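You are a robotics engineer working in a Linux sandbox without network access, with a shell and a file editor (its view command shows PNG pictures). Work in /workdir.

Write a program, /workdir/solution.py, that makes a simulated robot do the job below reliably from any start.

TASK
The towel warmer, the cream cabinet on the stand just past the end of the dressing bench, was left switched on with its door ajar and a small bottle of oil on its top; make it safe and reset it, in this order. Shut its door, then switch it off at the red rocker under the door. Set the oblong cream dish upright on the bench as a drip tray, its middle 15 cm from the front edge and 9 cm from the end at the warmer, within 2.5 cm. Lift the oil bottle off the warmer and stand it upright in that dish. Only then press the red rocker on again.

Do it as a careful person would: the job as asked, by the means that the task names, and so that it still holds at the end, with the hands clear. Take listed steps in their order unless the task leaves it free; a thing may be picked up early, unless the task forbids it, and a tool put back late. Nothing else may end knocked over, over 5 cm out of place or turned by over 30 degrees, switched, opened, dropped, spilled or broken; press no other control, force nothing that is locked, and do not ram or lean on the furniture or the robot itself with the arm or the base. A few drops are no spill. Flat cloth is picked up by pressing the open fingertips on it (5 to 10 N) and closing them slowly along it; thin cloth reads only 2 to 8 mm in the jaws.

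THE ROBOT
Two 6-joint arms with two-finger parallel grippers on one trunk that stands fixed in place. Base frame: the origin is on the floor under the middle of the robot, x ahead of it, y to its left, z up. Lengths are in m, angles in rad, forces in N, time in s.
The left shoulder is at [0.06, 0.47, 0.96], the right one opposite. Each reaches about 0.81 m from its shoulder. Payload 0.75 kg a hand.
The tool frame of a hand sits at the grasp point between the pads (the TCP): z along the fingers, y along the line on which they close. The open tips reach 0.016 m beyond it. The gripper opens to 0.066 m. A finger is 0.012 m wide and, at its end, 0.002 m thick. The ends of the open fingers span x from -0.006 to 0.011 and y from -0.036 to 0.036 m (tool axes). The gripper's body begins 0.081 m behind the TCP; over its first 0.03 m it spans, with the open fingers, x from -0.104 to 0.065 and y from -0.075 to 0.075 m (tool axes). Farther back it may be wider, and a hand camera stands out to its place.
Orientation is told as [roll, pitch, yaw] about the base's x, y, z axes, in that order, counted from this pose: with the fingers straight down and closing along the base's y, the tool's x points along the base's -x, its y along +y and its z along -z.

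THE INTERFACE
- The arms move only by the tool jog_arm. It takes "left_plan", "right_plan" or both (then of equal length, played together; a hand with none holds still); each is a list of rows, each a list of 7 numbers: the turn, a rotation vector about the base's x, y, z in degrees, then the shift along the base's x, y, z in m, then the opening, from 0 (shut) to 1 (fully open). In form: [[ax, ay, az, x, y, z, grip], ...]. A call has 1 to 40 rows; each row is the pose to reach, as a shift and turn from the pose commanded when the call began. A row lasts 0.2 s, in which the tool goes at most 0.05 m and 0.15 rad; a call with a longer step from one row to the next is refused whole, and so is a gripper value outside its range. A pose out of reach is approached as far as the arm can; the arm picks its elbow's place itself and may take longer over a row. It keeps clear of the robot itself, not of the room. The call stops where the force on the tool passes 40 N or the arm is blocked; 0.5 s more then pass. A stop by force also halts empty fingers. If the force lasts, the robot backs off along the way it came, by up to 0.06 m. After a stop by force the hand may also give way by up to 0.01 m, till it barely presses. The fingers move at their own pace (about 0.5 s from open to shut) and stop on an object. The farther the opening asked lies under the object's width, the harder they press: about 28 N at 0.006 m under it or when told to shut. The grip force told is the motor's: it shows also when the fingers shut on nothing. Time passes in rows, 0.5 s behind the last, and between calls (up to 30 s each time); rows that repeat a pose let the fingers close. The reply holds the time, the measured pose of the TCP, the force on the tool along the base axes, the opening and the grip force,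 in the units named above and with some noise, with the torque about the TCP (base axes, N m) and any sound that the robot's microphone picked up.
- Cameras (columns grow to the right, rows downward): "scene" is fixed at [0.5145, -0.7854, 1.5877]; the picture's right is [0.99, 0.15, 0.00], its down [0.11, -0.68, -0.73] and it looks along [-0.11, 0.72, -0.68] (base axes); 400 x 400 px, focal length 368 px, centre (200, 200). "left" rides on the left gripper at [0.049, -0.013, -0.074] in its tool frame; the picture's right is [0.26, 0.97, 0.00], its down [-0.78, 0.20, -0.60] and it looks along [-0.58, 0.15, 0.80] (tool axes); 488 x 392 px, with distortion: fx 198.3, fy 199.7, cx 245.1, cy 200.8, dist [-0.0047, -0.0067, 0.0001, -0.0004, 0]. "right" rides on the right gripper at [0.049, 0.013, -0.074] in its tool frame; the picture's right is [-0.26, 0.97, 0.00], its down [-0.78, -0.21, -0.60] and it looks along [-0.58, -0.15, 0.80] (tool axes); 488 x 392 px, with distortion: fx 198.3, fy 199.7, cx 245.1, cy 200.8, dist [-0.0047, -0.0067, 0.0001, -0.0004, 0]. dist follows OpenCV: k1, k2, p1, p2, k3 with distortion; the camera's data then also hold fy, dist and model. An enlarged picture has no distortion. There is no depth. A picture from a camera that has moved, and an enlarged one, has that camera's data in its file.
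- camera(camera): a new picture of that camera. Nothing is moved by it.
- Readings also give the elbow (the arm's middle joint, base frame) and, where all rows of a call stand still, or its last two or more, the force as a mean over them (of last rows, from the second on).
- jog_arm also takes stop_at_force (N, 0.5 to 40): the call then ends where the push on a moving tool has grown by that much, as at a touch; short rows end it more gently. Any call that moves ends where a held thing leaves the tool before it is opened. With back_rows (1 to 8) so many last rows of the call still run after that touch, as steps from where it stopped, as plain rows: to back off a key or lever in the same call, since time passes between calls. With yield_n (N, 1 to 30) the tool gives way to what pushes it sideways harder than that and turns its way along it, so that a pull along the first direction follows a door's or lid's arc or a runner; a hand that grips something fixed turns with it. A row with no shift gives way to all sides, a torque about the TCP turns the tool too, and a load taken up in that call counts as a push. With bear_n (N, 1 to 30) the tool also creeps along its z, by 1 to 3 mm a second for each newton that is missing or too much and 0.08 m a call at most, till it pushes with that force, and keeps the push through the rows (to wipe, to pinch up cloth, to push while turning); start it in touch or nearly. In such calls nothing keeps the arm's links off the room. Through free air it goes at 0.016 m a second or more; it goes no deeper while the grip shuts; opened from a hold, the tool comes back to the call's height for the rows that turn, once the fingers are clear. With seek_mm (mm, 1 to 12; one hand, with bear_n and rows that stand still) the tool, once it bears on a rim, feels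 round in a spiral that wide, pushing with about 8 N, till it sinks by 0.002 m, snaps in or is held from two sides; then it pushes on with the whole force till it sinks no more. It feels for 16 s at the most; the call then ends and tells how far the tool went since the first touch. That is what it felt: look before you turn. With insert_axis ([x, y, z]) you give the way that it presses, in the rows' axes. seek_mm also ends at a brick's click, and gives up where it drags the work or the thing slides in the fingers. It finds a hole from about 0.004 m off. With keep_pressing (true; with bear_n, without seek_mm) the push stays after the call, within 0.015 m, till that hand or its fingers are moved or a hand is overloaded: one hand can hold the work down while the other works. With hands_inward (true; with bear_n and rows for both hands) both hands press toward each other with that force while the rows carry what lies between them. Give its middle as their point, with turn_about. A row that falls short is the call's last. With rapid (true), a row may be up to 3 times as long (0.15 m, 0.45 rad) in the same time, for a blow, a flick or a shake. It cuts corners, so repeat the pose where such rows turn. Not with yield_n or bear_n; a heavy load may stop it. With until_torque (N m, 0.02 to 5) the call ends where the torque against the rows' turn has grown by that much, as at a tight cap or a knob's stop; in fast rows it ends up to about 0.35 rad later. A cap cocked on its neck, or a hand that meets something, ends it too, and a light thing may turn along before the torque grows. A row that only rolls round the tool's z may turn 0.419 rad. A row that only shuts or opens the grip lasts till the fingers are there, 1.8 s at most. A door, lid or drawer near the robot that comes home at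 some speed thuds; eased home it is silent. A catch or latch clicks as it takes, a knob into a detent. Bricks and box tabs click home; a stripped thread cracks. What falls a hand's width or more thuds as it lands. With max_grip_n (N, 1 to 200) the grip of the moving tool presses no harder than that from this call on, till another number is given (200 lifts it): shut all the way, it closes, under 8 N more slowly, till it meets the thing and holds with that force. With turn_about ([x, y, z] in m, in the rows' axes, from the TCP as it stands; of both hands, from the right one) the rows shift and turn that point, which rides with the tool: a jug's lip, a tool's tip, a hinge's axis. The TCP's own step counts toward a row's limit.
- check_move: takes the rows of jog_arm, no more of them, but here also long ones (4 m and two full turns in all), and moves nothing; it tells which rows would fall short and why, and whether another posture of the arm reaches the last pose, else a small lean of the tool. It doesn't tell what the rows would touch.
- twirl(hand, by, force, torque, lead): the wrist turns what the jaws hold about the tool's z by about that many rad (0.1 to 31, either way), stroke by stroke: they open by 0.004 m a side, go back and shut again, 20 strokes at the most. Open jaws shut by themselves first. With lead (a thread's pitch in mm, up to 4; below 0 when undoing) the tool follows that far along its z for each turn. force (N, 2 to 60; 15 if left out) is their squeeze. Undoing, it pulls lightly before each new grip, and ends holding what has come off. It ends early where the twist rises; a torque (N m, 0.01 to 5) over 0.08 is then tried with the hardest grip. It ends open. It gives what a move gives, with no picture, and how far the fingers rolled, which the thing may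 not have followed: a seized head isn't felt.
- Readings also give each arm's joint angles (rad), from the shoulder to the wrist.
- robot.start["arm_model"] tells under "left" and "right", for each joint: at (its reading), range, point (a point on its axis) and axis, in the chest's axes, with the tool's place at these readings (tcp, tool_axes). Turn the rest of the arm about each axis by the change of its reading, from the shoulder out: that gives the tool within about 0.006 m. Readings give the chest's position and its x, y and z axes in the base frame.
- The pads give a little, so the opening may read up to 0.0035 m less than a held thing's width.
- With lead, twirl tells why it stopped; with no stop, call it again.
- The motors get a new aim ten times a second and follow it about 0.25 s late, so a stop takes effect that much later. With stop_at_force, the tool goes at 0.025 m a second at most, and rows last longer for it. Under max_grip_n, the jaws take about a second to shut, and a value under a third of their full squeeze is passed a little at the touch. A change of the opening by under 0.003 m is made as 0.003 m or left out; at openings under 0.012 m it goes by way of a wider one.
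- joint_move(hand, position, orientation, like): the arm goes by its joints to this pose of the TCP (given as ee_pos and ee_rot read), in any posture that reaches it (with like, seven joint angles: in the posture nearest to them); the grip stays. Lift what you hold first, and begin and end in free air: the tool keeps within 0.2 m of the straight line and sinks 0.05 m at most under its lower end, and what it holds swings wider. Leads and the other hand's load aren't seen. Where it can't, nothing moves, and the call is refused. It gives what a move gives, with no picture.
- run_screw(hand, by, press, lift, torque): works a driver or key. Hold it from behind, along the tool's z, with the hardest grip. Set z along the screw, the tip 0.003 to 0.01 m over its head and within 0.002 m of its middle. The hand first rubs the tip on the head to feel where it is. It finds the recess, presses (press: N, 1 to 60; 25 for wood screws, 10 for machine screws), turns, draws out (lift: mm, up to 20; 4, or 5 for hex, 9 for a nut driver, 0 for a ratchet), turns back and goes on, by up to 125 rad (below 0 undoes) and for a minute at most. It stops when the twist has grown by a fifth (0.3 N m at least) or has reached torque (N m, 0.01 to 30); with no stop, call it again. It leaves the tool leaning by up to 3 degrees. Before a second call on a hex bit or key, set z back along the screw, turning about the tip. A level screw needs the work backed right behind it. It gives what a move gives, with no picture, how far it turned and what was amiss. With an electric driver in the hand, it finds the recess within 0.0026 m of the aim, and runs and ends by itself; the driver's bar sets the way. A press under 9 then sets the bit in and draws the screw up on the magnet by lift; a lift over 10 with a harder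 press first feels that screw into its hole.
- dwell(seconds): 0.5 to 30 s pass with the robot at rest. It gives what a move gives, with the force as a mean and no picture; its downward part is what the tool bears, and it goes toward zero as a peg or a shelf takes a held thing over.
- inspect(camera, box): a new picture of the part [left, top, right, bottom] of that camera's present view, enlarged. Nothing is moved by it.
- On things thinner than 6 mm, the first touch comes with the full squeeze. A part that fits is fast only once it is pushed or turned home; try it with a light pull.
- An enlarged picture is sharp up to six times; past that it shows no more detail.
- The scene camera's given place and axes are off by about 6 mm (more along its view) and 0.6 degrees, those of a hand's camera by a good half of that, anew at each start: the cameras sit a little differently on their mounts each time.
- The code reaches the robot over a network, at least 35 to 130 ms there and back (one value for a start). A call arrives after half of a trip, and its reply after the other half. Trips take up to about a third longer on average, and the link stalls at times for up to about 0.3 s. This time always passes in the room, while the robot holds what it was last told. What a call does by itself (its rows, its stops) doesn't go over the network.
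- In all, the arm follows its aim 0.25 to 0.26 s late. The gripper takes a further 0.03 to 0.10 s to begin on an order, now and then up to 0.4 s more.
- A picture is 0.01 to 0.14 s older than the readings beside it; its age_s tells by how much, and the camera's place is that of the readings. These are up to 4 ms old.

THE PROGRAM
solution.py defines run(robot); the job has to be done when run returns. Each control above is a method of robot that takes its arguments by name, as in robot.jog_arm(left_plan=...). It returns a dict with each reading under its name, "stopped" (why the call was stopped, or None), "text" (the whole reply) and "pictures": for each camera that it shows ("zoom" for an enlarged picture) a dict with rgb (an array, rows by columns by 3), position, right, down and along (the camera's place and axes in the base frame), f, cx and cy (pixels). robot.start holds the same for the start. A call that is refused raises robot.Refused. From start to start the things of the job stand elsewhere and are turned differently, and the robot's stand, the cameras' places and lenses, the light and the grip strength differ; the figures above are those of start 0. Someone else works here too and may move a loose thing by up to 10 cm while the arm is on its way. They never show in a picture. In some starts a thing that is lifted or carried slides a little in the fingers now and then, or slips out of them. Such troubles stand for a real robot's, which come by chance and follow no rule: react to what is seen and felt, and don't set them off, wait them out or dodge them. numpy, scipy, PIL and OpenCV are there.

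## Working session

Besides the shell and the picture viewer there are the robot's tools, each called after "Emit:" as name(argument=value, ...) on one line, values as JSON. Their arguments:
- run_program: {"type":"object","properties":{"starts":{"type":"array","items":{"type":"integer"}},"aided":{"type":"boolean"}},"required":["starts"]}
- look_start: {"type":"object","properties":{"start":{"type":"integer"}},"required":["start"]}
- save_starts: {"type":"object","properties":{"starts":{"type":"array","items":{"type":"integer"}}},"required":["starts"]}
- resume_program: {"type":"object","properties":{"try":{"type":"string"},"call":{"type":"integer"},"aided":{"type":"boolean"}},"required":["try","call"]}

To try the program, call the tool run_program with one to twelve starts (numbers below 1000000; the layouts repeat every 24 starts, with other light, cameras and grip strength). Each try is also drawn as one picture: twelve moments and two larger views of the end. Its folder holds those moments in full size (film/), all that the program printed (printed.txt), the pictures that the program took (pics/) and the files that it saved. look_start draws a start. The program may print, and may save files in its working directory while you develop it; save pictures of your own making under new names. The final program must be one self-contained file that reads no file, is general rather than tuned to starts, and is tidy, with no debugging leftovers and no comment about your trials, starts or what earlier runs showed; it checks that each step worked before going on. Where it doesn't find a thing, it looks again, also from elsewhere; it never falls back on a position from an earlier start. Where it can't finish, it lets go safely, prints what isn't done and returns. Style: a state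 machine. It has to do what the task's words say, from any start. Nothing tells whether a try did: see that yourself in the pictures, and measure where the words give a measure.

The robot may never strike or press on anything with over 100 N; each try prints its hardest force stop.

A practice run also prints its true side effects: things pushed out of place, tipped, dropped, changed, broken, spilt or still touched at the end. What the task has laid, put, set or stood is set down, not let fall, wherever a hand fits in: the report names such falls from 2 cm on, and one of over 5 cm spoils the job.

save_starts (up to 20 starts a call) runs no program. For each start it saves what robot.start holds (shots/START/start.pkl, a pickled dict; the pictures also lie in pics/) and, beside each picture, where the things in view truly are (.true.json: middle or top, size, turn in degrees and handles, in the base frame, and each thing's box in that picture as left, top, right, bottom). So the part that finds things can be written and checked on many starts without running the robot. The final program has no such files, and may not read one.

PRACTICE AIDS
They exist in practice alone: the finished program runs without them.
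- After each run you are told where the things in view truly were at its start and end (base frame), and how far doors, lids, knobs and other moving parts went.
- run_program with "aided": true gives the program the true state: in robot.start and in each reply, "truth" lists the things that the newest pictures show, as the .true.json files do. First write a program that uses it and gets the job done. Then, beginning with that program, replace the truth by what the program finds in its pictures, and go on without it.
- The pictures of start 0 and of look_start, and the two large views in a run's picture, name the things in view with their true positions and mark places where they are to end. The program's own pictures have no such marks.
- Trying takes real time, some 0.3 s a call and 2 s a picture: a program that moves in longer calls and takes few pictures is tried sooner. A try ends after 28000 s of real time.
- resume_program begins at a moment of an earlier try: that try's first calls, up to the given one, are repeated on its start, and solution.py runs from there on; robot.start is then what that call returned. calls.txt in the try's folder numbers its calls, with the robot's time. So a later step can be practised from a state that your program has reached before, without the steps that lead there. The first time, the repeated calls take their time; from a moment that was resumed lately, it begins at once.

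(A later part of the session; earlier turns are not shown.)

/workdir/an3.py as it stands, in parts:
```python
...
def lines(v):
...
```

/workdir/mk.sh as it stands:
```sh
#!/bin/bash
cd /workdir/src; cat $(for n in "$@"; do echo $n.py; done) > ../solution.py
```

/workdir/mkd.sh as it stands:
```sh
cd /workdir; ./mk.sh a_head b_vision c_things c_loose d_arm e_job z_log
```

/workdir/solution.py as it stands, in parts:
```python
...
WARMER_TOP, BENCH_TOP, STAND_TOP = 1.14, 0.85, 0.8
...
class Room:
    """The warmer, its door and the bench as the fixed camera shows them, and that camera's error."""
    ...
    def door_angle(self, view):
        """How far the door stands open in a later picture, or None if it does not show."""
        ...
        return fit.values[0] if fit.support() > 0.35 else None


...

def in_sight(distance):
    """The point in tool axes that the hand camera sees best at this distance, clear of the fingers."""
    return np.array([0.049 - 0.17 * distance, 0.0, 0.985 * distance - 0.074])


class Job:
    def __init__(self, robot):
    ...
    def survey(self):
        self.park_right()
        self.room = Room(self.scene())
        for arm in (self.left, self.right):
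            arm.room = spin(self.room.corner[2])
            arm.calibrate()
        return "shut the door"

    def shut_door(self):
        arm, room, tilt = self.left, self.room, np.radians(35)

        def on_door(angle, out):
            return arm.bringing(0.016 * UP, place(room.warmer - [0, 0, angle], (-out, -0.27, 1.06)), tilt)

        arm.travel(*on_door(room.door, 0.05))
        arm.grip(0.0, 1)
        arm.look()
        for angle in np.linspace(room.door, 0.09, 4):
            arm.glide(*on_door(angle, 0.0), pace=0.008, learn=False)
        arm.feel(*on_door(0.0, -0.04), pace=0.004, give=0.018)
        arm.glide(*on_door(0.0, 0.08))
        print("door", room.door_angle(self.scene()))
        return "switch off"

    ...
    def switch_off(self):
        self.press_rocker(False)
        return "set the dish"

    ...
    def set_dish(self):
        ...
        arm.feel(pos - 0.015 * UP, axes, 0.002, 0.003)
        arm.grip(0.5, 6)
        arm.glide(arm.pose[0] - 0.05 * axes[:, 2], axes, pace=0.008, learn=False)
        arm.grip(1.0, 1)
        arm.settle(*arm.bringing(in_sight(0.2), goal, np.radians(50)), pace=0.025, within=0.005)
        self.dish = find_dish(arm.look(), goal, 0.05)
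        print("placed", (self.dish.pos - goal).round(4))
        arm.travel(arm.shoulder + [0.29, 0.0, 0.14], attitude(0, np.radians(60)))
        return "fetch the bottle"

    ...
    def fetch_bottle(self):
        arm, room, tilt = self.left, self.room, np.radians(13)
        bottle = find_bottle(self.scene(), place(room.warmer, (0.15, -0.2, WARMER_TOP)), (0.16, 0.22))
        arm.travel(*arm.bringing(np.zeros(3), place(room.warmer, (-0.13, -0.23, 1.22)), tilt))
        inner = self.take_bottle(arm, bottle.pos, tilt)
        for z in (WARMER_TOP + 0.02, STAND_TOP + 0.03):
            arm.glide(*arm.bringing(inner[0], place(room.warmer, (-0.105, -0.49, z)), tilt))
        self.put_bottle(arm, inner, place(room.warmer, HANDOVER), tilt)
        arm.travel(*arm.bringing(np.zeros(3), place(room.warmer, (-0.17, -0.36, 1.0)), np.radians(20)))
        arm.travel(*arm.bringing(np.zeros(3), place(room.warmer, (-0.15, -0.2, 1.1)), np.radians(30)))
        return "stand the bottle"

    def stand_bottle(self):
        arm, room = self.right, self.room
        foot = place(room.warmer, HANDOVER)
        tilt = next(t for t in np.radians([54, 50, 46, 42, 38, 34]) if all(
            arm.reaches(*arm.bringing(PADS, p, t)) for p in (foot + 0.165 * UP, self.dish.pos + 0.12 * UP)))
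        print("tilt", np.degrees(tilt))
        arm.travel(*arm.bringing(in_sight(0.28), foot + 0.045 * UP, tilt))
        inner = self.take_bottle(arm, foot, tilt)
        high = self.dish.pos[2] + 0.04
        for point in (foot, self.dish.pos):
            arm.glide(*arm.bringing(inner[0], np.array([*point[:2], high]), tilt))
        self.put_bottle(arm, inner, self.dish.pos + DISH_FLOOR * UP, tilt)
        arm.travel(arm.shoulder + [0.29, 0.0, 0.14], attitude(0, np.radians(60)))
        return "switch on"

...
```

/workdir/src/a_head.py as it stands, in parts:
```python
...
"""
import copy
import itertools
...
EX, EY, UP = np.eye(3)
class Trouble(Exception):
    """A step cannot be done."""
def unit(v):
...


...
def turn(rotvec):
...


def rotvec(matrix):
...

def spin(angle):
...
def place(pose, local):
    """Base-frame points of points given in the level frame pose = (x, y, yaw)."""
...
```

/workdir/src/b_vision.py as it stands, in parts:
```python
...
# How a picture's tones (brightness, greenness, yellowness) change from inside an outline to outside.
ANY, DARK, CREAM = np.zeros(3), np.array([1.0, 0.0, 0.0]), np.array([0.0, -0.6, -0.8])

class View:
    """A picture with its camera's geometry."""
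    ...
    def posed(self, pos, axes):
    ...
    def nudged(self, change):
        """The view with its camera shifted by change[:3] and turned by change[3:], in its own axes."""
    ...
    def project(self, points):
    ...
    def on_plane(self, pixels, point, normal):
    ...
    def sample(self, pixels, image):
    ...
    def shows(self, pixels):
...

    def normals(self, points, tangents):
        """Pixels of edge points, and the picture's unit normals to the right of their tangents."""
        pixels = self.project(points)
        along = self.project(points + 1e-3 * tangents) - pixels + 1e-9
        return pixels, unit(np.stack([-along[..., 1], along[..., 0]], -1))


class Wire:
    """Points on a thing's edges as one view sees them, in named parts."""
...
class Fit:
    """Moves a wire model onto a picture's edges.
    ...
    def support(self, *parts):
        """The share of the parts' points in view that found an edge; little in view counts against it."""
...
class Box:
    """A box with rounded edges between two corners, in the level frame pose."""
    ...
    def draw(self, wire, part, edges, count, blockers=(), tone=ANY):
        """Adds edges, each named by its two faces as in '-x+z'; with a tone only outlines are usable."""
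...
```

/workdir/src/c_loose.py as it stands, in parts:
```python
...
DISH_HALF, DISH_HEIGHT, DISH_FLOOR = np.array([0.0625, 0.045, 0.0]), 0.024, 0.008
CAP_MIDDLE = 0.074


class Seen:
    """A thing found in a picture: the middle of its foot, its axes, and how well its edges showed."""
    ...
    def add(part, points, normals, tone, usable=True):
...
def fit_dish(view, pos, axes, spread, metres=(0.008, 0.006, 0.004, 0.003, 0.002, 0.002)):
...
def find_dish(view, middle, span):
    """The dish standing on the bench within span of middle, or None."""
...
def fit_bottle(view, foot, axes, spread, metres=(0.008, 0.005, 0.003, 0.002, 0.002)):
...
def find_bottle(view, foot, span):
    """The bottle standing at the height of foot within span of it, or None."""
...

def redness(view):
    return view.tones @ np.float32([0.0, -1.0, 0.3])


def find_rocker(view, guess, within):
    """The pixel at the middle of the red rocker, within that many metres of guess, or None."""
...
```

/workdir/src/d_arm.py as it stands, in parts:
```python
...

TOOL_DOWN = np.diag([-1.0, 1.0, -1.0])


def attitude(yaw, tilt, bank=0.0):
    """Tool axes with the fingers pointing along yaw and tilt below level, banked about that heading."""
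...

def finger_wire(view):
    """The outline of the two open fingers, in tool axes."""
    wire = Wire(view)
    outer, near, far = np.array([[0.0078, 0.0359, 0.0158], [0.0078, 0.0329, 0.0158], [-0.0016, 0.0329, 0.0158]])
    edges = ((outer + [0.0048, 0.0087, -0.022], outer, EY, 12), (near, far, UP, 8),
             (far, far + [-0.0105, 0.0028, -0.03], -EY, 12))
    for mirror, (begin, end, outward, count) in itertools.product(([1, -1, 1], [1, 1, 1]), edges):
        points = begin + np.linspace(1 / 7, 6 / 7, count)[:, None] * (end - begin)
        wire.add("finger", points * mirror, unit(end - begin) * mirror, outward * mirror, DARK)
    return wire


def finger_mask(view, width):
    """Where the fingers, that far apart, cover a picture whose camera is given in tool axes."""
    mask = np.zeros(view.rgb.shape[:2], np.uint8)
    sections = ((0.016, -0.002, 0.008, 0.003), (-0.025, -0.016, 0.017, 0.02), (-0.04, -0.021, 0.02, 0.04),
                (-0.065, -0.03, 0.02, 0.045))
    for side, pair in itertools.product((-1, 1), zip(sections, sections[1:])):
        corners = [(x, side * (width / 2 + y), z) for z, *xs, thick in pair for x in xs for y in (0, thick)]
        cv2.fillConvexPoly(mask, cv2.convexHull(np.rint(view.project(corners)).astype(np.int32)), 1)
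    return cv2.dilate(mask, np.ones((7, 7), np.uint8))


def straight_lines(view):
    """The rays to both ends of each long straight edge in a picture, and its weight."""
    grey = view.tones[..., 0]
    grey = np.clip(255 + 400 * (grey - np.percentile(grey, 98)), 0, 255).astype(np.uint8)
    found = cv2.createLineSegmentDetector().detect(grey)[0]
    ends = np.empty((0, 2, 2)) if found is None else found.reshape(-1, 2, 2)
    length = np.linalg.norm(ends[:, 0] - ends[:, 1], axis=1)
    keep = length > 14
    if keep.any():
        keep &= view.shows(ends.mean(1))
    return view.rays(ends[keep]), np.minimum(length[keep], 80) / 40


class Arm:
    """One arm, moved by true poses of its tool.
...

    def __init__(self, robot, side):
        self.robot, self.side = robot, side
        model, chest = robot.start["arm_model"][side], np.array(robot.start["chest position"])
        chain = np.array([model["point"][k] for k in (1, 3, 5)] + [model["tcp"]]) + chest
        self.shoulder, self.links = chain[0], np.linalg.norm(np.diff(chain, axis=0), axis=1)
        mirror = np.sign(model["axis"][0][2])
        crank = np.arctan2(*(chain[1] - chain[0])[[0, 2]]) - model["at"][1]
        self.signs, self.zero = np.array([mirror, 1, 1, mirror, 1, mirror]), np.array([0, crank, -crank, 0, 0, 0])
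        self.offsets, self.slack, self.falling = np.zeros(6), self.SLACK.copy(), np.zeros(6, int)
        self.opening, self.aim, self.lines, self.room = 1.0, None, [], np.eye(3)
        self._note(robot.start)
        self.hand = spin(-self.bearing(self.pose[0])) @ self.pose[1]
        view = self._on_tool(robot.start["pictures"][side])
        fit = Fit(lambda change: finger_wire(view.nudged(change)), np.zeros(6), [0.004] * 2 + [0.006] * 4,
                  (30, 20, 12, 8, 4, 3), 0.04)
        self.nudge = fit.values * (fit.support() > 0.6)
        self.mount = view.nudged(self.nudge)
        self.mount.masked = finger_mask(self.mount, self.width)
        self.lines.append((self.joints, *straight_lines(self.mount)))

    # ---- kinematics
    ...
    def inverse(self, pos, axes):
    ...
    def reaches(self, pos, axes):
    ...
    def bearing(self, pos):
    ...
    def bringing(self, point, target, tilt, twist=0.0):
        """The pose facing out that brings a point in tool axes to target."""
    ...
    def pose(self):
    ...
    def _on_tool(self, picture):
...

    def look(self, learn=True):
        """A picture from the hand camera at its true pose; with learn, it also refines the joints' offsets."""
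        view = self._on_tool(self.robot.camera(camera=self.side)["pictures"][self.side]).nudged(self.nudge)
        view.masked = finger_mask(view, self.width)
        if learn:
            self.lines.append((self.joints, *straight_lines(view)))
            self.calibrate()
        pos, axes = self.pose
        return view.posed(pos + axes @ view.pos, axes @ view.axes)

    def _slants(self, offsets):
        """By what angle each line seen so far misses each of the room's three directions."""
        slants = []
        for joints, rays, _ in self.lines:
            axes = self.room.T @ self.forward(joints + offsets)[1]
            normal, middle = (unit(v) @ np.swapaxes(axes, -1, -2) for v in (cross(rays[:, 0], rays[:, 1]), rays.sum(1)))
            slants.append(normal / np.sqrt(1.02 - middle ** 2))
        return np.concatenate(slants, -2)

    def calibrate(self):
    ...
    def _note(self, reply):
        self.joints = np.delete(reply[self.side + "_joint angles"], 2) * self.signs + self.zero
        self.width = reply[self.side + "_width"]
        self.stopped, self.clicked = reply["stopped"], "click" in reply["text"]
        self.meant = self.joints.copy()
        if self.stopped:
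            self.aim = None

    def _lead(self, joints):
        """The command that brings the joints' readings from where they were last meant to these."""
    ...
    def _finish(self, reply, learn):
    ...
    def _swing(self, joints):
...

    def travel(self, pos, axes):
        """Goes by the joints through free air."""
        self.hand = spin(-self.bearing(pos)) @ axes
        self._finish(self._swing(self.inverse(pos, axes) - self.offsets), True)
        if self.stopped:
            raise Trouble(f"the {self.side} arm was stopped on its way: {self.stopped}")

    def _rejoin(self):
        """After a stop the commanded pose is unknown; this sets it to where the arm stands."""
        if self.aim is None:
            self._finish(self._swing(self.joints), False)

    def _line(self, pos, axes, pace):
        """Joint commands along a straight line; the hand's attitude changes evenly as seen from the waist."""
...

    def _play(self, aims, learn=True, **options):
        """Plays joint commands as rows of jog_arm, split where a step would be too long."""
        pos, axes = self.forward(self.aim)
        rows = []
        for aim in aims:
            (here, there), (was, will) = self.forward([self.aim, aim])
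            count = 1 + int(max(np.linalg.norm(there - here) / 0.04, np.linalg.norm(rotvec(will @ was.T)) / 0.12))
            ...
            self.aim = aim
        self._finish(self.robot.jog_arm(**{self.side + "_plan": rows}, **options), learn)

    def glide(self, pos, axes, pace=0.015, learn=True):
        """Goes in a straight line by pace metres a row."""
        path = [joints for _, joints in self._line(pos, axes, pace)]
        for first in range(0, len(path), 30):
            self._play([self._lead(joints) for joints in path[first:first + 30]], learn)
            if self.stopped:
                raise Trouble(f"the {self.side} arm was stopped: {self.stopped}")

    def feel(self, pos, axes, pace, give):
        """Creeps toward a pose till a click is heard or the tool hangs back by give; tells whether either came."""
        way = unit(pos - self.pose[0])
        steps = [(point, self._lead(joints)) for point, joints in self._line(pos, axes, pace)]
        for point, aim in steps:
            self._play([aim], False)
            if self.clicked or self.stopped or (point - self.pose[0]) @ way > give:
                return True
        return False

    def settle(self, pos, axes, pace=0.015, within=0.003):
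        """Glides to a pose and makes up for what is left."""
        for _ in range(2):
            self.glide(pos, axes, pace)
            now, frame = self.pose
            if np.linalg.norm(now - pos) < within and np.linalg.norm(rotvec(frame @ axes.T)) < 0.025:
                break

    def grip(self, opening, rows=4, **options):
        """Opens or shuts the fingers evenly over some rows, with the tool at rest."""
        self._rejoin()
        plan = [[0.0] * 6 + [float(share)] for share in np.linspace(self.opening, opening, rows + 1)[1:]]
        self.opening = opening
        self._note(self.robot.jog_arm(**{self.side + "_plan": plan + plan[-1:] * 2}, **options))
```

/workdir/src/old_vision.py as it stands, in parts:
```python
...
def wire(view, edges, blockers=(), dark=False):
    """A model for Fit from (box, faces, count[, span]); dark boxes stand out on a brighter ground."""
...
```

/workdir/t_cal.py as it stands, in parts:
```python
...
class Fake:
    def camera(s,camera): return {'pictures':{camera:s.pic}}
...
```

View /workdir/v/a.png

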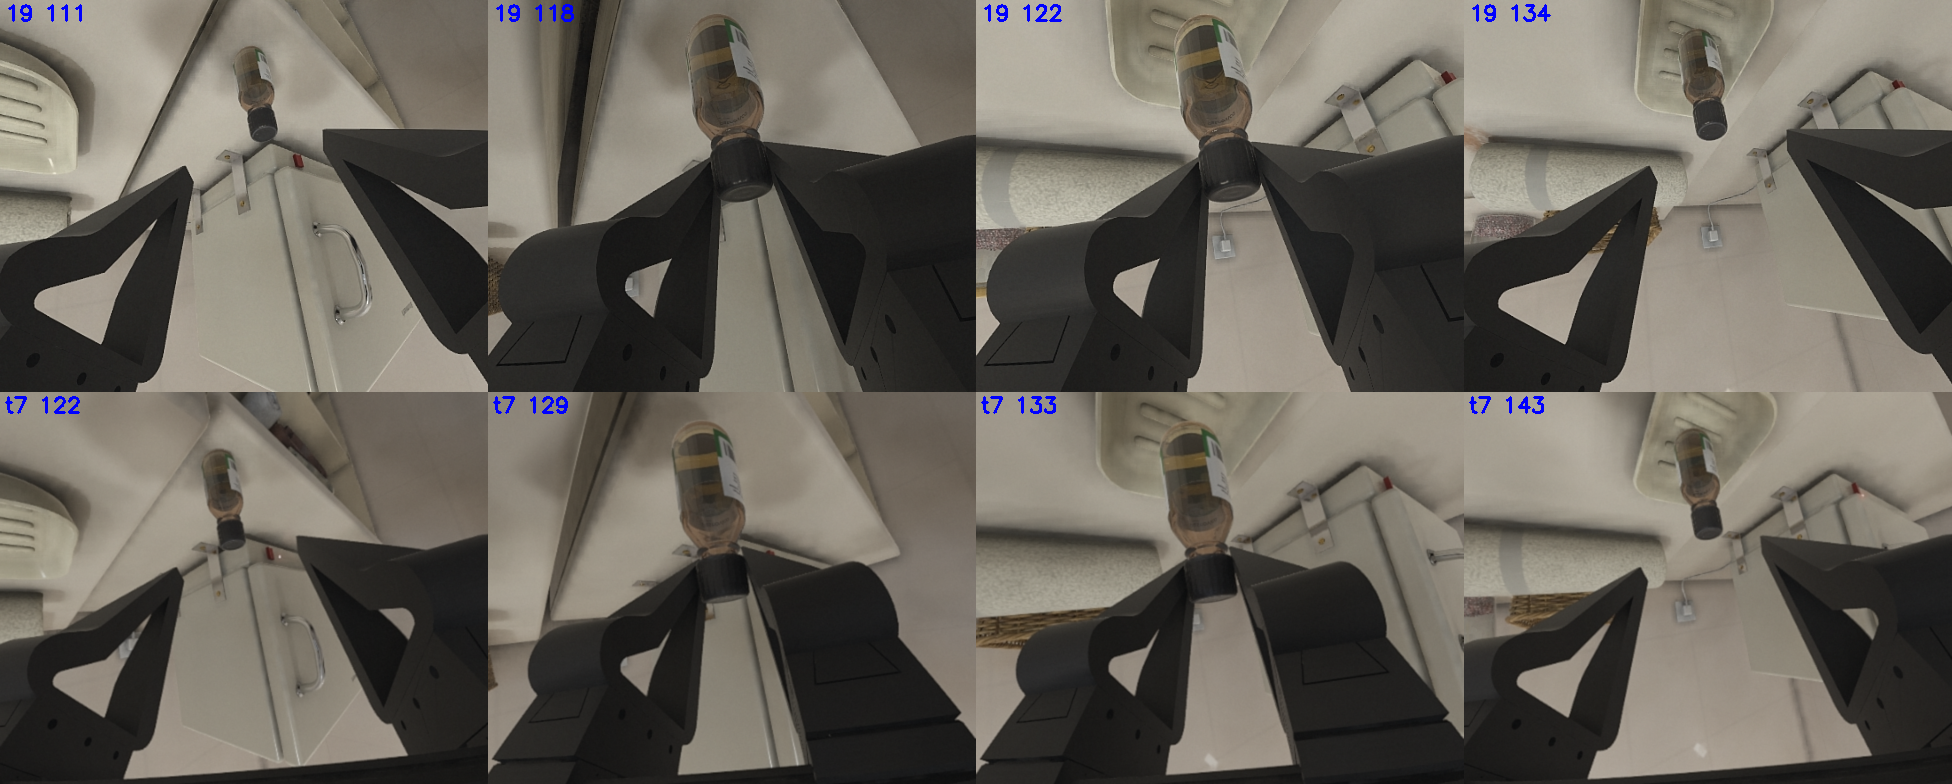

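```bash
cd /workdir && cp -r src src_v1 && python3 - <<'E'
s=open('src/c_loose.py').read()
a=s.index('def redness(view)')
s=s[:a]+'''def find_rocker(view, guess, inward):
    """Where the red rocker shows on the warmer's front near guess, or None."""
    scale, red = view.scale(guess), view.tones @ np.float32([0.0, -1.0, 0.3])
    _, _, stats, middles = cv2.connectedComponentsWithStats((red - np.median(red) > 0.5).astype(np.uint8))
    found = [(area, view.on_plane(middle, guess, inward)) for area, middle in zip(stats[1:, cv2.CC_STAT_AREA], middles[1:])
             if 0.4 < area / (4 * ROCKER_HALF.prod() * scale ** 2) < 2.5]
    found = [(area, point) for area, point in found if np.linalg.norm(point - guess) < 0.06]
    return max(found, key=lambda blob: blob[0])[1] if found else None


def fit_rocker(view, face, yaw):
    """The middle of the rocker's face in an enlarged picture, its distance told by its height; or None."""
    def model(middle):
        (side, up), z = ROCKER_HALF, middle[2]
        key = Box((0.0, -side, z - up), (0.0047, side, z + up), 0.0, (*middle[:2], yaw))
        return key.draw(Wire(view), "rocker", "-x-y -x+z +x+z -x-z", 12, tone=RED)

    fit = Fit(model, face, [0.02] * 3, (40, 28, 18, 10, 6, 4, 3), 0.05)
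    return fit.values if fit.support() > 0.72 else None


def lamp_lit(view, lamp):
    """Whether the lamp beside the rocker glows; None where it is out of sight."""
    around = view.project(lamp) + view.scale(lamp) * 0.0005 * (np.mgrid[:29, :29].transpose(1, 2, 0) - 14)
    if view.shows(around).mean() < 0.9:
        return None
    red = view.sample(around, view.rgb)[..., 0].astype(float)
    return bool(red.max() > min(1.45 * np.median(red), 245))


'''
s=s.replace("CAP_MIDDLE = 0.074\n","CAP_MIDDLE, ROCKER_HALF = 0.074, np.array([0.0066, 0.0104])\n")
open('src/c_loose.py','w').write(s)

s=open('src/b_vision.py').read()
s=s.replace("ANY, DARK, CREAM = np.zeros(3), np.array([1.0, 0.0, 0.0]), np.array([0.0, -0.6, -0.8])",
"ANY, DARK, CREAM, RED = np.array([[0.0, 0.0, 0.0], [1.0, 0.0, 0.0], [0.0, -0.6, -0.8], [0.45, 0.89, 0.0]])")
s=s.replace('''    def normals(self, points, tangents):''','''    def hide(self, points):
        """Leaves out what lies behind the hull of these points."""
        hull = cv2.convexHull(np.rint(np.clip(self.project(points), -1e4, 1e4)).astype(np.int32))
        patch = cv2.fillConvexPoly(np.zeros_like(self.masked), hull, 1)
        self.masked = self.masked | cv2.dilate(patch, np.ones((7, 7), np.uint8))

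    def normals(self, points, tangents):''')
open('src/b_vision.py','w').write(s)

s=open('src/d_arm.py').read()
a=s.index('def finger_mask');b=s.index('def straight_lines')
s=s[:a]+'''def hide_fingers(view, width):
    """Leaves the fingers, that far apart, out of a picture whose camera is given in tool axes."""
    sections = ((0.016, -0.002, 0.008, 0.003), (-0.025, -0.016, 0.017, 0.02), (-0.04, -0.021, 0.02, 0.04),
                (-0.065, -0.03, 0.02, 0.045))
    for side, pair in itertools.product((-1, 1), zip(sections, sections[1:])):
        view.hide([(x, side * (width / 2 + y), z) for z, *xs, thick in pair for x in xs for y in (0, thick)])
    return view


'''+s[b:]
s=s.replace('''def finger_wire(view):''','''def in_sight(distance):
    """The point in tool axes that the hand camera sees best at this distance, clear of the fingers."""
    return np.array([0.049 - 0.17 * distance, 0.0, 0.985 * distance - 0.074])


def finger_wire(view):''')
s=s.replace('''    def __init__(self, robot, side):
        self.robot, self.side = robot, side
''','''    def __init__(self, robot, side, rest):
        self.robot, self.side, self.rest = robot, side, rest
''')
s=s.replace('''        self.mount = view.nudged(self.nudge)
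        self.mount.masked = finger_mask(self.mount, self.width)
        self.lines.append((self.joints, *straight_lines(self.mount)))
''','''        self.mount = hide_fingers(view.nudged(self.nudge), self.width)
        self.lines.append((self.joints, *straight_lines(self.mount)))
''')
a=s.index('    def look(self');b=s.index('    def _slants')
s=s[:a]+'''    def _in_room(self, view):
        pos, axes = self.pose
        return view.posed(pos + axes @ view.pos, axes @ view.axes)

    def look(self, learn=False):
        """A picture from the hand camera at its true pose; with learn, it also refines the joints' offsets."""
        picture = self.robot.camera(camera=self.side)["pictures"][self.side]
        view = hide_fingers(self._on_tool(picture).nudged(self.nudge), self.width)
        if learn:
            self.lines.append((self.joints, *straight_lines(view)))
            self.calibrate()
        return self._in_room(view)

    def zoom(self, point, radius):
        """An enlarged picture of what lies within radius of a point."""
        view = self._in_room(self.mount)
        middle, half = view.project(point), radius * view.scale(point)
        box = np.clip([middle - half, middle + half], 0, view.rgb.shape[1::-1]).astype(int)
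        picture = self.robot.inspect(camera=self.side, box=box.ravel().tolist())["pictures"]["zoom"]
        return self._in_room(self._on_tool(picture).nudged(self.nudge))

'''+s[b:]
a=s.index('    def travel(self');b=s.index('    def _rejoin')
s=s[:a]+'''    def _check(self):
        if self.stopped:
            raise Trouble(f"the {self.side} arm was {self.stopped}")

'''+s[b:]
a=s.index('    def glide(self')
s=s[:a]+'''    def glide(self, pos, axes, pace=0.015, learn=True):
        """Goes in a straight line by pace metres a row."""
        path = [joints for _, joints in self._line(pos, axes, pace)]
        for first in range(0, len(path), 30):
            self._play([self._lead(joints) for joints in path[first:first + 30]], learn)
            self._check()

    def settle(self, pos, axes, pace=0.015, within=0.003):
        """Glides to a pose and makes up for what is left."""
        self.glide(pos, axes, pace)
        if np.linalg.norm(self.pose[0] - pos) > within:
            self.glide(pos, axes, pace)

    def feel(self, pos, axes, pace, give):
        """Creeps toward a pose till a click, a firm push or till it hangs back by give; tells whether one came."""
        way = unit(pos - self.pose[0])
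        for point, aim in [(point, self._lead(joints)) for point, joints in self._line(pos, axes, pace)]:
            self._play([aim], False)
            if self.clicked or self.stopped or (point - self.pose[0]) @ way > give or -self.force @ way > FIRM:
                return True
        return False

    def back_off(self, distance):
        """Draws the hand back along its fingers."""
        pos, axes = self.pose
        self.glide(pos - distance * axes[:, 2], spin(self.bearing(pos)) @ self.hand, 0.01, learn=False)

    def tuck(self, bearing):
        """Draws the hand in and up without turning the waist, then turns to a bearing."""
        def tucked(angle):
            return self.shoulder + spin(angle) @ TUCKED, attitude(angle, np.pi / 2)

        pos, axes = tucked(self.bearing(self.pose[0]))
        if np.linalg.norm(self.pose[0] - pos) > 0.02:
            self.glide(pos, axes, 0.03)
        if abs(self.bearing(pos) - bearing) > 0.03:
            self.hand = attitude(0.0, np.pi / 2)
            self._finish(self._swing(self.inverse(*tucked(bearing)) - self.offsets), True)
            self._check()

    def park(self):
        self.tuck(self.rest)

    def reach_out(self, pos, axes):
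        """Goes to a pose from anywhere, by way of the tucked posture."""
        self.tuck(self.bearing(pos))
        self.glide(pos, axes, 0.025)

    def grip(self, opening, rows=1):
        """Opens or shuts the fingers evenly over some rows, with the tool at rest."""
        self._rejoin()
        plan = [[0.0] * 6 + [float(share)] for share in np.linspace(self.opening, opening, rows + 1)[1:]]
        self.opening = opening
        self._note(self.robot.jog_arm(**{self.side + "_plan": plan + plan[-1:] * 2}))


'''
s=s.replace('''        self.width = reply[self.side + "_width"]
''','''        self.width, self.force = reply[self.side + "_width"], np.array(reply[self.side + "_wrist_force"])
''')
s=s.replace('''TOOL_DOWN = np.diag([-1.0, 1.0, -1.0])
''','''TOOL_DOWN = np.diag([-1.0, 1.0, -1.0])
TUCKED = np.array([0.24, 0.0, 0.2])
FIRM = 25.0  # newtons as read, of which about half is the joints' friction
''')
s=s.replace("def _play(self, aims, learn=True, **options):","def _play(self, aims, learn):").replace('''{self.side + "_plan": rows}, **options), learn)''','''{self.side + "_plan": rows}), learn)''')
open('src/d_arm.py','w').write(s)
E
cat > src/d_errand.py <<'E'
# ------------------------------------------------------------------ moving things

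class Errand:
    """One arm taking a loose thing to another place, with its fingers tilted that far below level.

    A subclass tells how its thing is found (find, fit), looked at (viewpoint) and held (grasp,
    carrying). Places are those of the middle of the thing's foot.
    """

    GAPS = (0.05, 0.024, 0.0)
    LIFT = 0.02
    name = opening = widths = None

    def __init__(self, arm, tilt):
        self.arm, self.tilt, self.hold, self.trail = arm, tilt, None, []

    def sight(self, guess, span=0.13):
        """Looks for the thing near guess, from several sides if need be; None if it is not there."""
        for farther, aside in ((0.0, 0.0), (0.05, 0.0), (0.05, 0.06), (0.05, -0.06)):
            self.arm.glide(*self.viewpoint(guess, farther, aside), pace=0.02)
            seen = self.find(self.arm.look(learn=True), guess, span)
            if seen:
                return seen
        return None

    def go_and_see(self, guess, span=0.13):
        self.arm.grip(1.0)
        self.arm.reach_out(*self.viewpoint(guess, 0.0, 0.0))
        return self.sight(guess, span)

    def follow(self, view, seen):
        """The standing thing in a new picture, if it is still about where it was seen."""
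        again = self.fit(view, seen.pos, seen.axes, 0.01)
        if again.support < self.sure:
            again = self.find(view, seen.pos, 0.025)
        return again if again and np.linalg.norm(again.pos - seen.pos) < 0.02 else None

    def approach(self, seen):
        """Brings the open fingers round the thing, looking anew at each stage; None if it has gone."""
        for gap in self.GAPS:
            for _ in range(4):
                pos, axes = self.grasp(seen)
                self.arm.glide(pos - gap * axes[:, 2], axes, 0.006 + 0.2 * gap)
                seen = self.follow(self.arm.look(), seen)
                if seen is None:
                    return None
                pos, axes = self.grasp(seen)
                miss = np.linalg.norm(pos - gap * axes[:, 2] - self.arm.pose[0])
                if miss < 0.004 + 0.1 * gap:
                    break
            else:
                return None
        return seen

    def pick(self, seen):
        """Takes the thing and lifts it a little."""
        for _ in range(4):
            self.arm.grip(self.opening)
            there = self.approach(seen)
            if there:
                break
            self.arm.back_off(0.04)
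            self.arm.grip(1.0)
            seen = self.sight(seen.pos)
            if seen is None:
                raise Trouble(f"the {self.name} is not where it was")
        else:
            raise Trouble(f"the hand did not get round the {self.name}")
        pos, axes = self.arm.pose
        self.arm.grip(0.0, 7)
        self.hold, self.trail = (axes.T @ (there.pos - pos), axes.T @ there.axes), []
        self.check_grip()
        self.carry(there.pos + self.LIFT * UP, 0.005)
        self.measure_hold()

    def check_grip(self):
        if not self.widths[0] < self.arm.width < self.widths[1]:
            self.hold = None
            raise Trouble(f"the {self.name} is not in the fingers")

    def held(self):
        pos, axes = self.arm.pose
        return pos + axes @ self.hold[0], axes @ self.hold[1]

    def measure_hold(self):
        """Finds how the thing sits in the fingers now; returns the picture, with the thing left out."""
        view, (tcp, tool), (pos, axes) = self.arm.look(), self.arm.pose, self.held()
        fits = []
        for swing in turn(np.outer([0.0, 0.15, -0.15, 0.3, -0.3], tool[:, 1])):
            fits.append(self.fit(view, tcp + swing @ (pos - tcp), swing @ axes, 0.1))
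            if fits[0].support > self.sure:
                break
        best = max(fits, key=lambda seen: seen.support)
        if best.support > 0.5:
            self.hold = tool.T @ (best.pos - tcp), tool.T @ best.axes
        view.hide(best.fit.wire.points)
        return view

    def carry(self, foot, pace=0.015):
        self.trail.append(foot)
        self.arm.settle(*self.carrying(foot), pace)
        self.check_grip()

    def lower(self, foot):
        """Sets the thing down by feel from just above its place, and lets go."""
        self.arm.glide(*self.carrying(foot + 0.012 * UP), 0.005)
        self.measure_hold()
        if not self.arm.feel(*self.carrying(foot - 0.025 * UP), 0.002, 0.0045):
            raise Trouble(f"nothing bears the {self.name}")
        self.arm.grip(self.opening, 8)
        self.hold = None
        self.arm.back_off(0.07)

    def put_back(self):
        """Returns a held thing along the way it came."""
        self.check_grip()
        for foot in self.trail[-2::-1]:
            self.arm.glide(*self.carrying(foot))
        self.lower(self.trail[0] - self.LIFT * UP)


class DishErrand(Errand):
    """The dish is pinched by its long wall on the right, the hand banked to that wall's flare."""

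    name, opening, widths, sure = "dish", 0.45, (0.0015, 0.01), 0.6
    find = staticmethod(find_dish)

    def __init__(self, arm, yaw):
        super().__init__(arm, None)
        self.yaw = yaw

    @staticmethod
    def fit(view, pos, axes, lean):
        return fit_dish(view, pos, axes, [0.008, 0.008, 0.004, lean, lean, 0.1])

    def viewpoint(self, foot, farther, aside):
        return self.arm.bringing(in_sight(0.22 + farther) + aside * EY, foot, np.radians(58))

    def pinch(self, foot, yaw):
        """The steepest pinch within reach."""
        wall = foot + spin(yaw) @ [0.0, 0.0035 - DISH_HALF[1], DISH_HEIGHT - 0.008]
        for tilt in np.radians(np.arange(68, 33, -2)):
            axes = attitude(yaw, min(tilt, self.tilt or tilt), np.radians(17))
            if self.arm.reaches(wall + 0.04 * UP, axes):
                return wall - axes @ [0.003, 0.0, 0.009], axes
        raise Trouble("the dish is out of reach")

    def grasp(self, seen):
        return self.pinch(seen.pos, self.yaw + (seen.yaw - self.yaw + np.pi / 2) % np.pi - np.pi / 2)

    def carrying(self, foot):
        half_turns = round((np.arctan2(*self.held()[1][1::-1, 0]) - self.yaw) / np.pi)
        axes = spin(self.yaw + np.pi * half_turns) @ self.hold[1].T
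        return foot - axes @ self.hold[0], axes

    def bound_for(self, goal):
        """Keeps the pinch flat enough for the goal to be in reach."""
        self.tilt = np.arcsin(-self.pinch(goal, self.yaw)[1][2, 2] / np.cos(np.radians(17)))


class BottleErrand(Errand):
    """The bottle is held by its cap."""

    name, opening, widths, sure = "bottle", 1.0, (0.012, 0.03), 0.72
    PADS = np.array([0.002, 0.0, 0.002])
    find = staticmethod(find_bottle)

    @staticmethod
    def fit(view, pos, axes, lean):
        return fit_bottle(view, pos, axes, [0.008, 0.008, 0.005, lean, lean])

    def viewpoint(self, foot, farther, aside):
        return self.arm.bringing(in_sight(0.19 + farther) + aside * EY, foot + 0.045 * UP, self.tilt)

    def grasp(self, seen):
        return self.arm.bringing(self.PADS, seen.pos + CAP_MIDDLE * UP, self.tilt)

    def carrying(self, foot):
        x, y, z = self.hold[1][:, 2]
        tilt = np.clip(np.arcsin(-z), max(self.tilt - 0.25, 0.05), self.tilt + 0.25)
        return self.arm.bringing(self.hold[0], foot, tilt, np.arctan2(y, -x))


E
cat > src/e_job.py <<'E'
# ------------------------------------------------------------------ the job

# Places in the bench's frame and in the warmer's. Only the left arm reaches the warmer's top and
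# only the right one the dish, so the bottle changes hands standing on the warmer's stand.
DISH_PLACE = (0.15, -0.09, BENCH_TOP)
ROCKER, LAMP = (0.012, -0.358, 0.834), (0.006, 0.0355, 0.0)
HANDOVER = (-0.055, -0.52, STAND_TOP)
WAY_DOWN = ((-0.085, -0.49, WARMER_TOP + 0.02), (-0.08, -0.53, 0.98), (-0.08, -0.53, 0.85))
FINGERTIP = np.array([-0.0016, 0.002, 0.0158])


def apart(a, b):
    return np.linalg.norm((a - b)[:2])


class Job:
    """The states of the job. Each returns the name of the next one or raises Trouble."""

    def __init__(self, robot):
        self.robot = robot
        self.left, self.right = Arm(robot, "left", 0.0), Arm(robot, "right", -1.1)
        self.room = self.dish = self.bottle = self.errand = None
        self.done = set()

    def scene(self):
        """The fixed camera's whole view at twice its size, with the arms out of the way."""
        self.left.park()
        self.right.park()
        plain = self.robot.camera(camera="scene")["pictures"]["scene"]
        height, width = (size // 2 for size in plain["rgb"].shape[:2])
        tiles = []
        for top, left in itertools.product((0, height), (0, width)):
            zoom = self.robot.inspect(camera="scene", box=[left, top, left + width, top + height])["pictures"]["zoom"]
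            small = cv2.resize(zoom["rgb"], (width, height), interpolation=cv2.INTER_AREA)
            gain = np.median((plain["rgb"][top:top + height, left:left + width] + 1.0) / (small + 1.0), axis=(0, 1))
            tiles.append({**zoom, "rgb": zoom["rgb"] * gain})
        rgb = np.vstack([np.hstack([tile["rgb"] for tile in row]) for row in (tiles[:2], tiles[2:])])
        view = View({**tiles[0], "rgb": np.clip(rgb, 0, 255).astype(np.uint8)})
        return view.nudged(self.room.nudge) if self.room else view

    def survey(self):
        room = Room(self.scene())
        if not room.found:
            self.left.rest, self.right.rest = self.left.rest - 0.15, self.right.rest + 0.7
            raise Trouble("the warmer and the bench are not made out")
        self.room = room
        for arm in (self.left, self.right):
            arm.room = spin(room.corner[2])
            arm.calibrate()
        return "shut the door"

    # ---- the door and the rocker

    def shut_door(self):
        arm, room = self.left, self.room

        def on_door(angle, out):
            return arm.bringing(0.016 * UP, place(room.warmer - [0, 0, angle], (-out, -0.17, 1.07)), np.radians(35))

        arm.grip(0.0)
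        arm.reach_out(*on_door(room.door, 0.05))
        arm.look(learn=True)
        arm.glide(*on_door(room.door, 0.02), pace=0.008, learn=False)
        arm.feel(*on_door(0.0, -0.04), pace=0.005, give=0.014)
        arm.back_off(0.04)
        angle = room.door_angle(self.scene())
        if angle is None or angle > 0.025:
            room.door = room.door if angle is None else angle
            raise Trouble("the door does not show shut")
        self.done.add("shut the door")
        return "switch off"

    def at_rocker(self, face, offset):
        """The pose with the fingertip that far from the rocker's face, in the warmer's axes."""
        return self.left.bringing(FINGERTIP, face + spin(self.room.warmer[2]) @ offset, np.radians(27))

    def sight_rocker(self):
        arm, warmer = self.left, self.room.warmer
        guess = place(warmer, ROCKER)
        arm.reach_out(*self.at_rocker(guess, (-0.08, 0.0, 0.04)))
        for offset in ((-0.07, 0.0, 0.04), (-0.1, 0.04, 0.055), (-0.1, -0.03, 0.055)):
            arm.glide(*self.at_rocker(guess, offset))
            face = find_rocker(arm.look(learn=True), guess, spin(warmer[2])[:, 0])
            if face is not None:
                face = fit_rocker(arm.zoom(face, 0.035), face, warmer[2])
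            if face is not None:
                return face
        raise Trouble("the rocker is not found")

    def switch(self, on):
        """Presses the rocker, its left half for on and its right half for off, till the lamp agrees."""
        arm, yaw = self.left, self.room.warmer[2]
        arm.grip(0.0)
        face = self.sight_rocker()
        for shift in (0.0, 0.002, -0.002, 0.004, None):
            aside = (0.0058 + (shift or 0.0)) * (1 if on else -1)
            arm.glide(*self.at_rocker(face, (-0.05, aside, 0.032)))
            arm.glide(*self.at_rocker(face, (-0.036, aside, 0.028)), pace=0.008)
            face = fit_rocker(arm.zoom(face, 0.03), face, yaw)
            lit = None if face is None else lamp_lit(arm.look(), face + spin(yaw) @ LAMP)
            print("rocker", face, lit)
            if lit is on:
                return
            if lit is None or shift is None:
                raise Trouble("the lamp does not show the warmer " + ("on" if on else "off"))
            for gap in (0.022, 0.009):
                arm.glide(*self.at_rocker(face, (-gap, aside, 0.003)), pace=0.006)
            arm.feel(*self.at_rocker(face, (0.012, aside, 0.003)), pace=0.0015, give=0.006)
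            print("tip", arm.pose[0] + arm.pose[1] @ FINGERTIP - face)
            arm.glide(*self.at_rocker(face, (-0.03, aside, 0.003)), pace=0.008, learn=False)

    def switch_off(self):
        self.switch(False)
        self.done.add("switch off")
        return "take stock"

    def switch_on(self):
        self.switch(True)
        self.done.add("switch on")
        return None

    # ---- the dish and the bottle

    def right_tilt(self, *feet):
        """The steepest tilt at which the right hand reaches the bottle at all these places, or None."""
        poses = (self.right.bringing(np.zeros(3), np.array([*foot[:2], BENCH_TOP + 0.12]), tilt) + (tilt,)
                 for tilt in np.radians(np.arange(54, 33, -2)) for foot in feet)
        for tilt in np.radians(np.arange(54, 33, -2)):
            if all(self.right.reaches(*self.right.bringing(np.zeros(3), np.array([*foot[:2], BENCH_TOP + 0.12]), tilt))
                   for foot in feet):
                return tilt
        return None

    def locate_dish(self, view):
        corner = self.room.corner
        dish = find_dish(view, place(corner, (0.17, -0.25, 0.0)), (0.17, 0.25))
        for spot in (DISH_PLACE, (0.15, -0.25, BENCH_TOP), (0.15, -0.42, BENCH_TOP)):
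            dish = dish or DishErrand(self.right, corner[2]).go_and_see(place(corner, spot))
        if dish is None:
            raise Trouble("the dish is not found")
        return dish

    def locate_bottle(self, view):
        warmer, corner = self.room.warmer, self.room.corner
        in_dish, on_stand = np.array([*self.dish.pos[:2], BENCH_TOP + DISH_FLOOR]), place(warmer, HANDOVER)
        on_top = place(warmer, (0.15, -0.2, WARMER_TOP))
        bottle = None
        for foot, span in ((in_dish, 0.04), (on_top, (0.16, 0.22)), (on_stand + 0.06 * EX, (0.12, 0.1)),
                           (place(corner, (0.12, -0.12, BENCH_TOP)), 0.12)):
            bottle = bottle or find_bottle(view, foot, span)
        for arm, foot, tilt in ((self.right, in_dish, 0.75), (self.right, on_stand, 0.7),
                                (self.left, place(warmer, (0.06, -0.3, WARMER_TOP)), LEVEL)):
            if bottle is None:
                bottle = BottleErrand(arm, tilt).go_and_see(foot)
                arm.park()
        if bottle is None:
            raise Trouble("the bottle is not found standing")
        return bottle

    def take_stock(self):
        """Looks where the dish and the bottle stand, and chooses the next step from that."""
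        self.done -= {"set the dish", "stand the bottle"}
        view, goal = self.scene(), place(self.room.corner, DISH_PLACE)
        self.dish = self.locate_dish(view)
        self.bottle = self.locate_bottle(view)
        inside = (np.abs((self.bottle.pos - self.dish.pos) @ self.dish.axes) < [0.04, 0.025, 0.03]).all()
        print("stock", self.dish.pos, self.dish.pos - goal, self.dish.support, self.bottle.pos, self.bottle.support, self.bottle.tilt)
        if apart(self.dish.pos, goal) > (0.02 if inside else 0.014):
            return "empty the dish" if inside else "set the dish"
        self.done.add("set the dish")
        if inside:
            self.done.add("stand the bottle")
            return "switch on"
        near = self.bottle.pos[2] < 1.0 and self.right_tilt(self.bottle.pos, goal)
        return "stand the bottle" if near else "fetch the bottle"

    def start(self, errand, guess):
        """Begins an errand; returns its thing as the hand camera sees it."""
        self.errand = errand
        seen = errand.go_and_see(guess)
        if seen is None:
            raise Trouble(f"the hand camera does not find the {errand.name}")
        return seen

    def set_dish(self):
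        errand = DishErrand(self.right, self.room.corner[2])
        dish = self.start(errand, self.dish.pos)
        # What the two cameras differ by at the dish, they also differ by at its goal.
        differ = dish.pos - self.dish.pos if apart(dish.pos, self.dish.pos) < 0.02 else np.zeros(3)
        goal = place(self.room.corner, DISH_PLACE) + differ * [1, 1, 0]
        goal[2] = dish.pos[2]
        errand.bound_for(goal)
        errand.pick(dish)
        errand.carry(goal + errand.LIFT * UP, 0.01)
        errand.measure_hold()
        errand.lower(goal)
        return "take stock"

    def fetch_bottle(self):
        errand, warmer = BottleErrand(self.left, LEVEL), self.room.warmer
        errand.pick(self.start(errand, self.bottle.pos))
        for spot in WAY_DOWN:
            if spot[2] < errand.trail[0][2] + 0.05:
                errand.carry(place(warmer, spot))
                errand.measure_hold()
        errand.carry(place(warmer, HANDOVER) + 0.025 * UP, 0.01)
        errand.lower(place(warmer, HANDOVER))
        return "take stock"

    def lift_over_dish(self, target):
        """Takes the bottle with the right hand and lifts it higher than the dish's rim."""
        errand = BottleErrand(self.right, self.right_tilt(self.bottle.pos, target))
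        errand.pick(self.start(errand, self.bottle.pos))
        errand.carry(np.array([*errand.trail[0][:2], OVER_RIM]))
        return errand

    def stand_bottle(self):
        errand, dish = self.lift_over_dish(self.dish.pos), self.dish
        beside = dish.pos + spin(self.right.bearing(dish.pos)) @ [-0.04, 0.07, 0.0]
        errand.carry(np.array([*beside[:2], OVER_RIM]))
        dish = find_dish(errand.measure_hold(), dish.pos, 0.03)
        if dish is None or apart(dish.pos, self.dish.pos) > 0.022:
            raise Trouble("the dish is not at its place")
        errand.carry(np.array([*dish.pos[:2], OVER_RIM]), 0.01)
        again = DishErrand.fit(errand.measure_hold(), dish.pos, dish.axes, 0.01)
        print("dish", dish.pos, dish.support, again.pos - dish.pos, again.support)
        if again.support < 0.35 or apart(again.pos, dish.pos) > 0.006:
            raise Trouble("the dish has moved")
        errand.lower(dish.pos + DISH_FLOOR * UP)
        return "take stock"

    def empty_dish(self):
        stand = place(self.room.warmer, HANDOVER)
        errand = self.lift_over_dish(stand)
        errand.carry(np.array([*stand[:2], OVER_RIM]))
        errand.lower(stand)
        return "take stock"

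    def clear_hands(self):
        """Sets down whatever is held and draws both arms back."""
        errand, self.errand = self.errand, None
        try:
            if errand and errand.hold:
                errand.put_back()
        except (Trouble, self.robot.Refused) as trouble:
            print(f"putting the {errand.name} back: {trouble}")
            if errand.hold:
                self.errand = errand
                return
        for arm in (self.left, self.right):
            try:
                arm.park()
            except (Trouble, self.robot.Refused) as trouble:
                print(f"drawing back: {trouble}")


LEVEL, OVER_RIM = np.radians(13), BENCH_TOP + DISH_HEIGHT + 0.016
STEPS = ("shut the door", "switch off", "set the dish", "stand the bottle", "switch on")


def run(robot):
    job = Job(robot)
    # Each state with its action, the state that follows trouble, and how often it may be entered.
    states = {
        "survey": (job.survey, "survey", 3),
        "shut the door": (job.shut_door, "shut the door", 3),
        "switch off": (job.switch_off, "switch off", 3),
        "take stock": (job.take_stock, "take stock", 20),
        "set the dish": (job.set_dish, "take stock", 6),
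        "fetch the bottle": (job.fetch_bottle, "take stock", 4),
        "stand the bottle": (job.stand_bottle, "take stock", 5),
        "empty the dish": (job.empty_dish, "take stock", 3),
        "switch on": (job.switch_on, "switch on", 3),
    }
    state, entered, troubles = "survey", collections.Counter(), 0
    while state and entered[state] < states[state][2] and troubles < 3:
        action, after_trouble, _ = states[state]
        entered[state] += 1
        try:
            state, troubles = action(), 0
        except (Trouble, robot.Refused) as trouble:
            print(f"{state}: {trouble}")
            job.clear_hands()
            state, troubles = after_trouble, troubles + 1
    job.clear_hands()
    missing = [step for step in STEPS if step not in job.done]
    print("not done: " + ", ".join(missing) if missing else "done")
E
sed -i 's/^import copy$/import collections\nimport copy/' src/a_head.py
python3 - <<'E'
s=open('/workdir/src/e_job.py').read()
a=s.index('        poses = (self.right.bringing');b=s.index('        for tilt in np.radians(np.arange(54, 33, -2)):\n            if all')
s=s[:a]+s[b:]
open('/workdir/src/e_job.py','w').write(s)
E
cat > src/z_log.py <<'E'


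import pickle, sys, traceback
LOG=[];_out=open('log.txt','w')
def _w(*a): _print(*a,file=_out,flush=True)
_print=print
def print(*a):
    _w('##',*a)
    if len(a)==1: _print(*a)
def _wrap(name):
    f=getattr(Arm,name)
    def g(self,*a,**k):
        try: return f(self,*a,**k)
        finally:
            p,R=self.pose
            extra=''
            if name in('glide','feel'): extra=f'err={np.round((p-a[0])*1e3,1)} rot={np.degrees(np.linalg.norm(rotvec(R@a[1].T))):.1f}'
            if name=='_play' and sys._getframe(1).f_code.co_name=='feel': extra=f"lag={np.round((p-sys._getframe(1).f_locals['point'])*1e3,1)}"
            if name!='_play' or extra:
                r=self.last
                _w(f"[{N[0]}] t={r['time_s']} {self.side[0]} {name} p={np.round(p,4)} {extra} w={self.width} F={r[self.side+'_wrist_force']}",self.stopped or '',*[l for l in r['text'].split('\n') if 'heard' in l])
    setattr(Arm,name,g)
_note=Arm._note
def _n(self,r): self.last=r;_note(self,r)
Arm._note=_n
for _k in('glide','feel','grip','_play'): _wrap(_k)
def _wl(name):
    f=getattr(Arm,name)
    def g(self,*a,**k):
        v=f(self,*a,**k)
        if name=='look': LOG.append((N[0],self.side,v.pos,v.axes,self.width,self.pose,self.offsets))
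        if name=='zoom' or k.get('learn'): _w(f'[{N[0]}] {name} {self.side} off={np.degrees(self.offsets).round(1)}')
        return v
    setattr(Arm,name,g)
_wl('look');_wl('zoom')
def _we(name):
    f=getattr(Errand,name)
    def g(self,*a,**k):
        h=self.hold;r=f(self,*a,**k)
        if name=='measure_hold':
            _w(f'[{N[0]}] hold {self.name} d={np.round((self.hold[0]-h[0])*1e3,1)} turn={np.degrees(rotvec(self.hold[1]@h[1].T)).round(1)} up={self.held()[1][:,2].round(3)} foot={self.held()[0].round(4)}','KEPT' if self.hold is h else '', SUP[-1])
        else: _w(f'[{N[0]}] {name} {self.name}',r and (r.pos.round(4),round(r.yaw,3),round(r.support,2)))
        return r
    setattr(Errand,name,g)
for _k in('sight','follow','measure_hold'): _we(_k)
SUP=[];_si=Seen.__init__
def _s(self,*a): _si(self,*a);SUP.append(round(self.support,2))
Seen.__init__=_s
def _wj(name):
    f=getattr(Job,name)
    def g(self): _w('=====',name);return f(self)
    setattr(Job,name,g)
for _k in('survey','shut_door','switch_off','switch_on','take_stock','set_dish','fetch_bottle','stand_bottle','empty_dish','clear_hands'): _wj(_k)
N=[0];T={}
class _R:
    def __init__(s,r): s._r=r;s.start=r.start;s.Refused=r.Refused
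    def __getattr__(s,k):
        f=getattr(s._r,k)
        def g(**kw):
            N[0]+=1;r=f(**kw)
            for t in r.get('truth',[]):
                if t['name'] in('soap dish','oil dropper bottle','towel warmer switch'):
                    v=(t.get('centre'),t.get('tilt',t.get('now')))
                    if T.get(t['name'])!=v: T[t['name']]=v;_w('      truth',t['name'][-6:],*v)
            return r
        return g
_run=run
def run(robot):
    np.set_printoptions(suppress=True,linewidth=200,precision=4)
    try: _run(_R(robot))
    except Exception: _print('EXC',traceback.format_exc().strip().split('\n')[-1][:200]);_w(traceback.format_exc())
    pickle.dump(LOG,open('log.pkl','wb'))
E
echo 'cd /workdir; ./mk.sh a_head b_vision c_things c_loose d_arm d_errand e_job z_log' > mkd.sh; ./mkd.sh; python3 -m pyflakes solution.py 2>/dev/null | head; python3 -c "import ast;ast.parse(open('solution.py').read())"; rm -f log.txt
```

```text
(no output)
```

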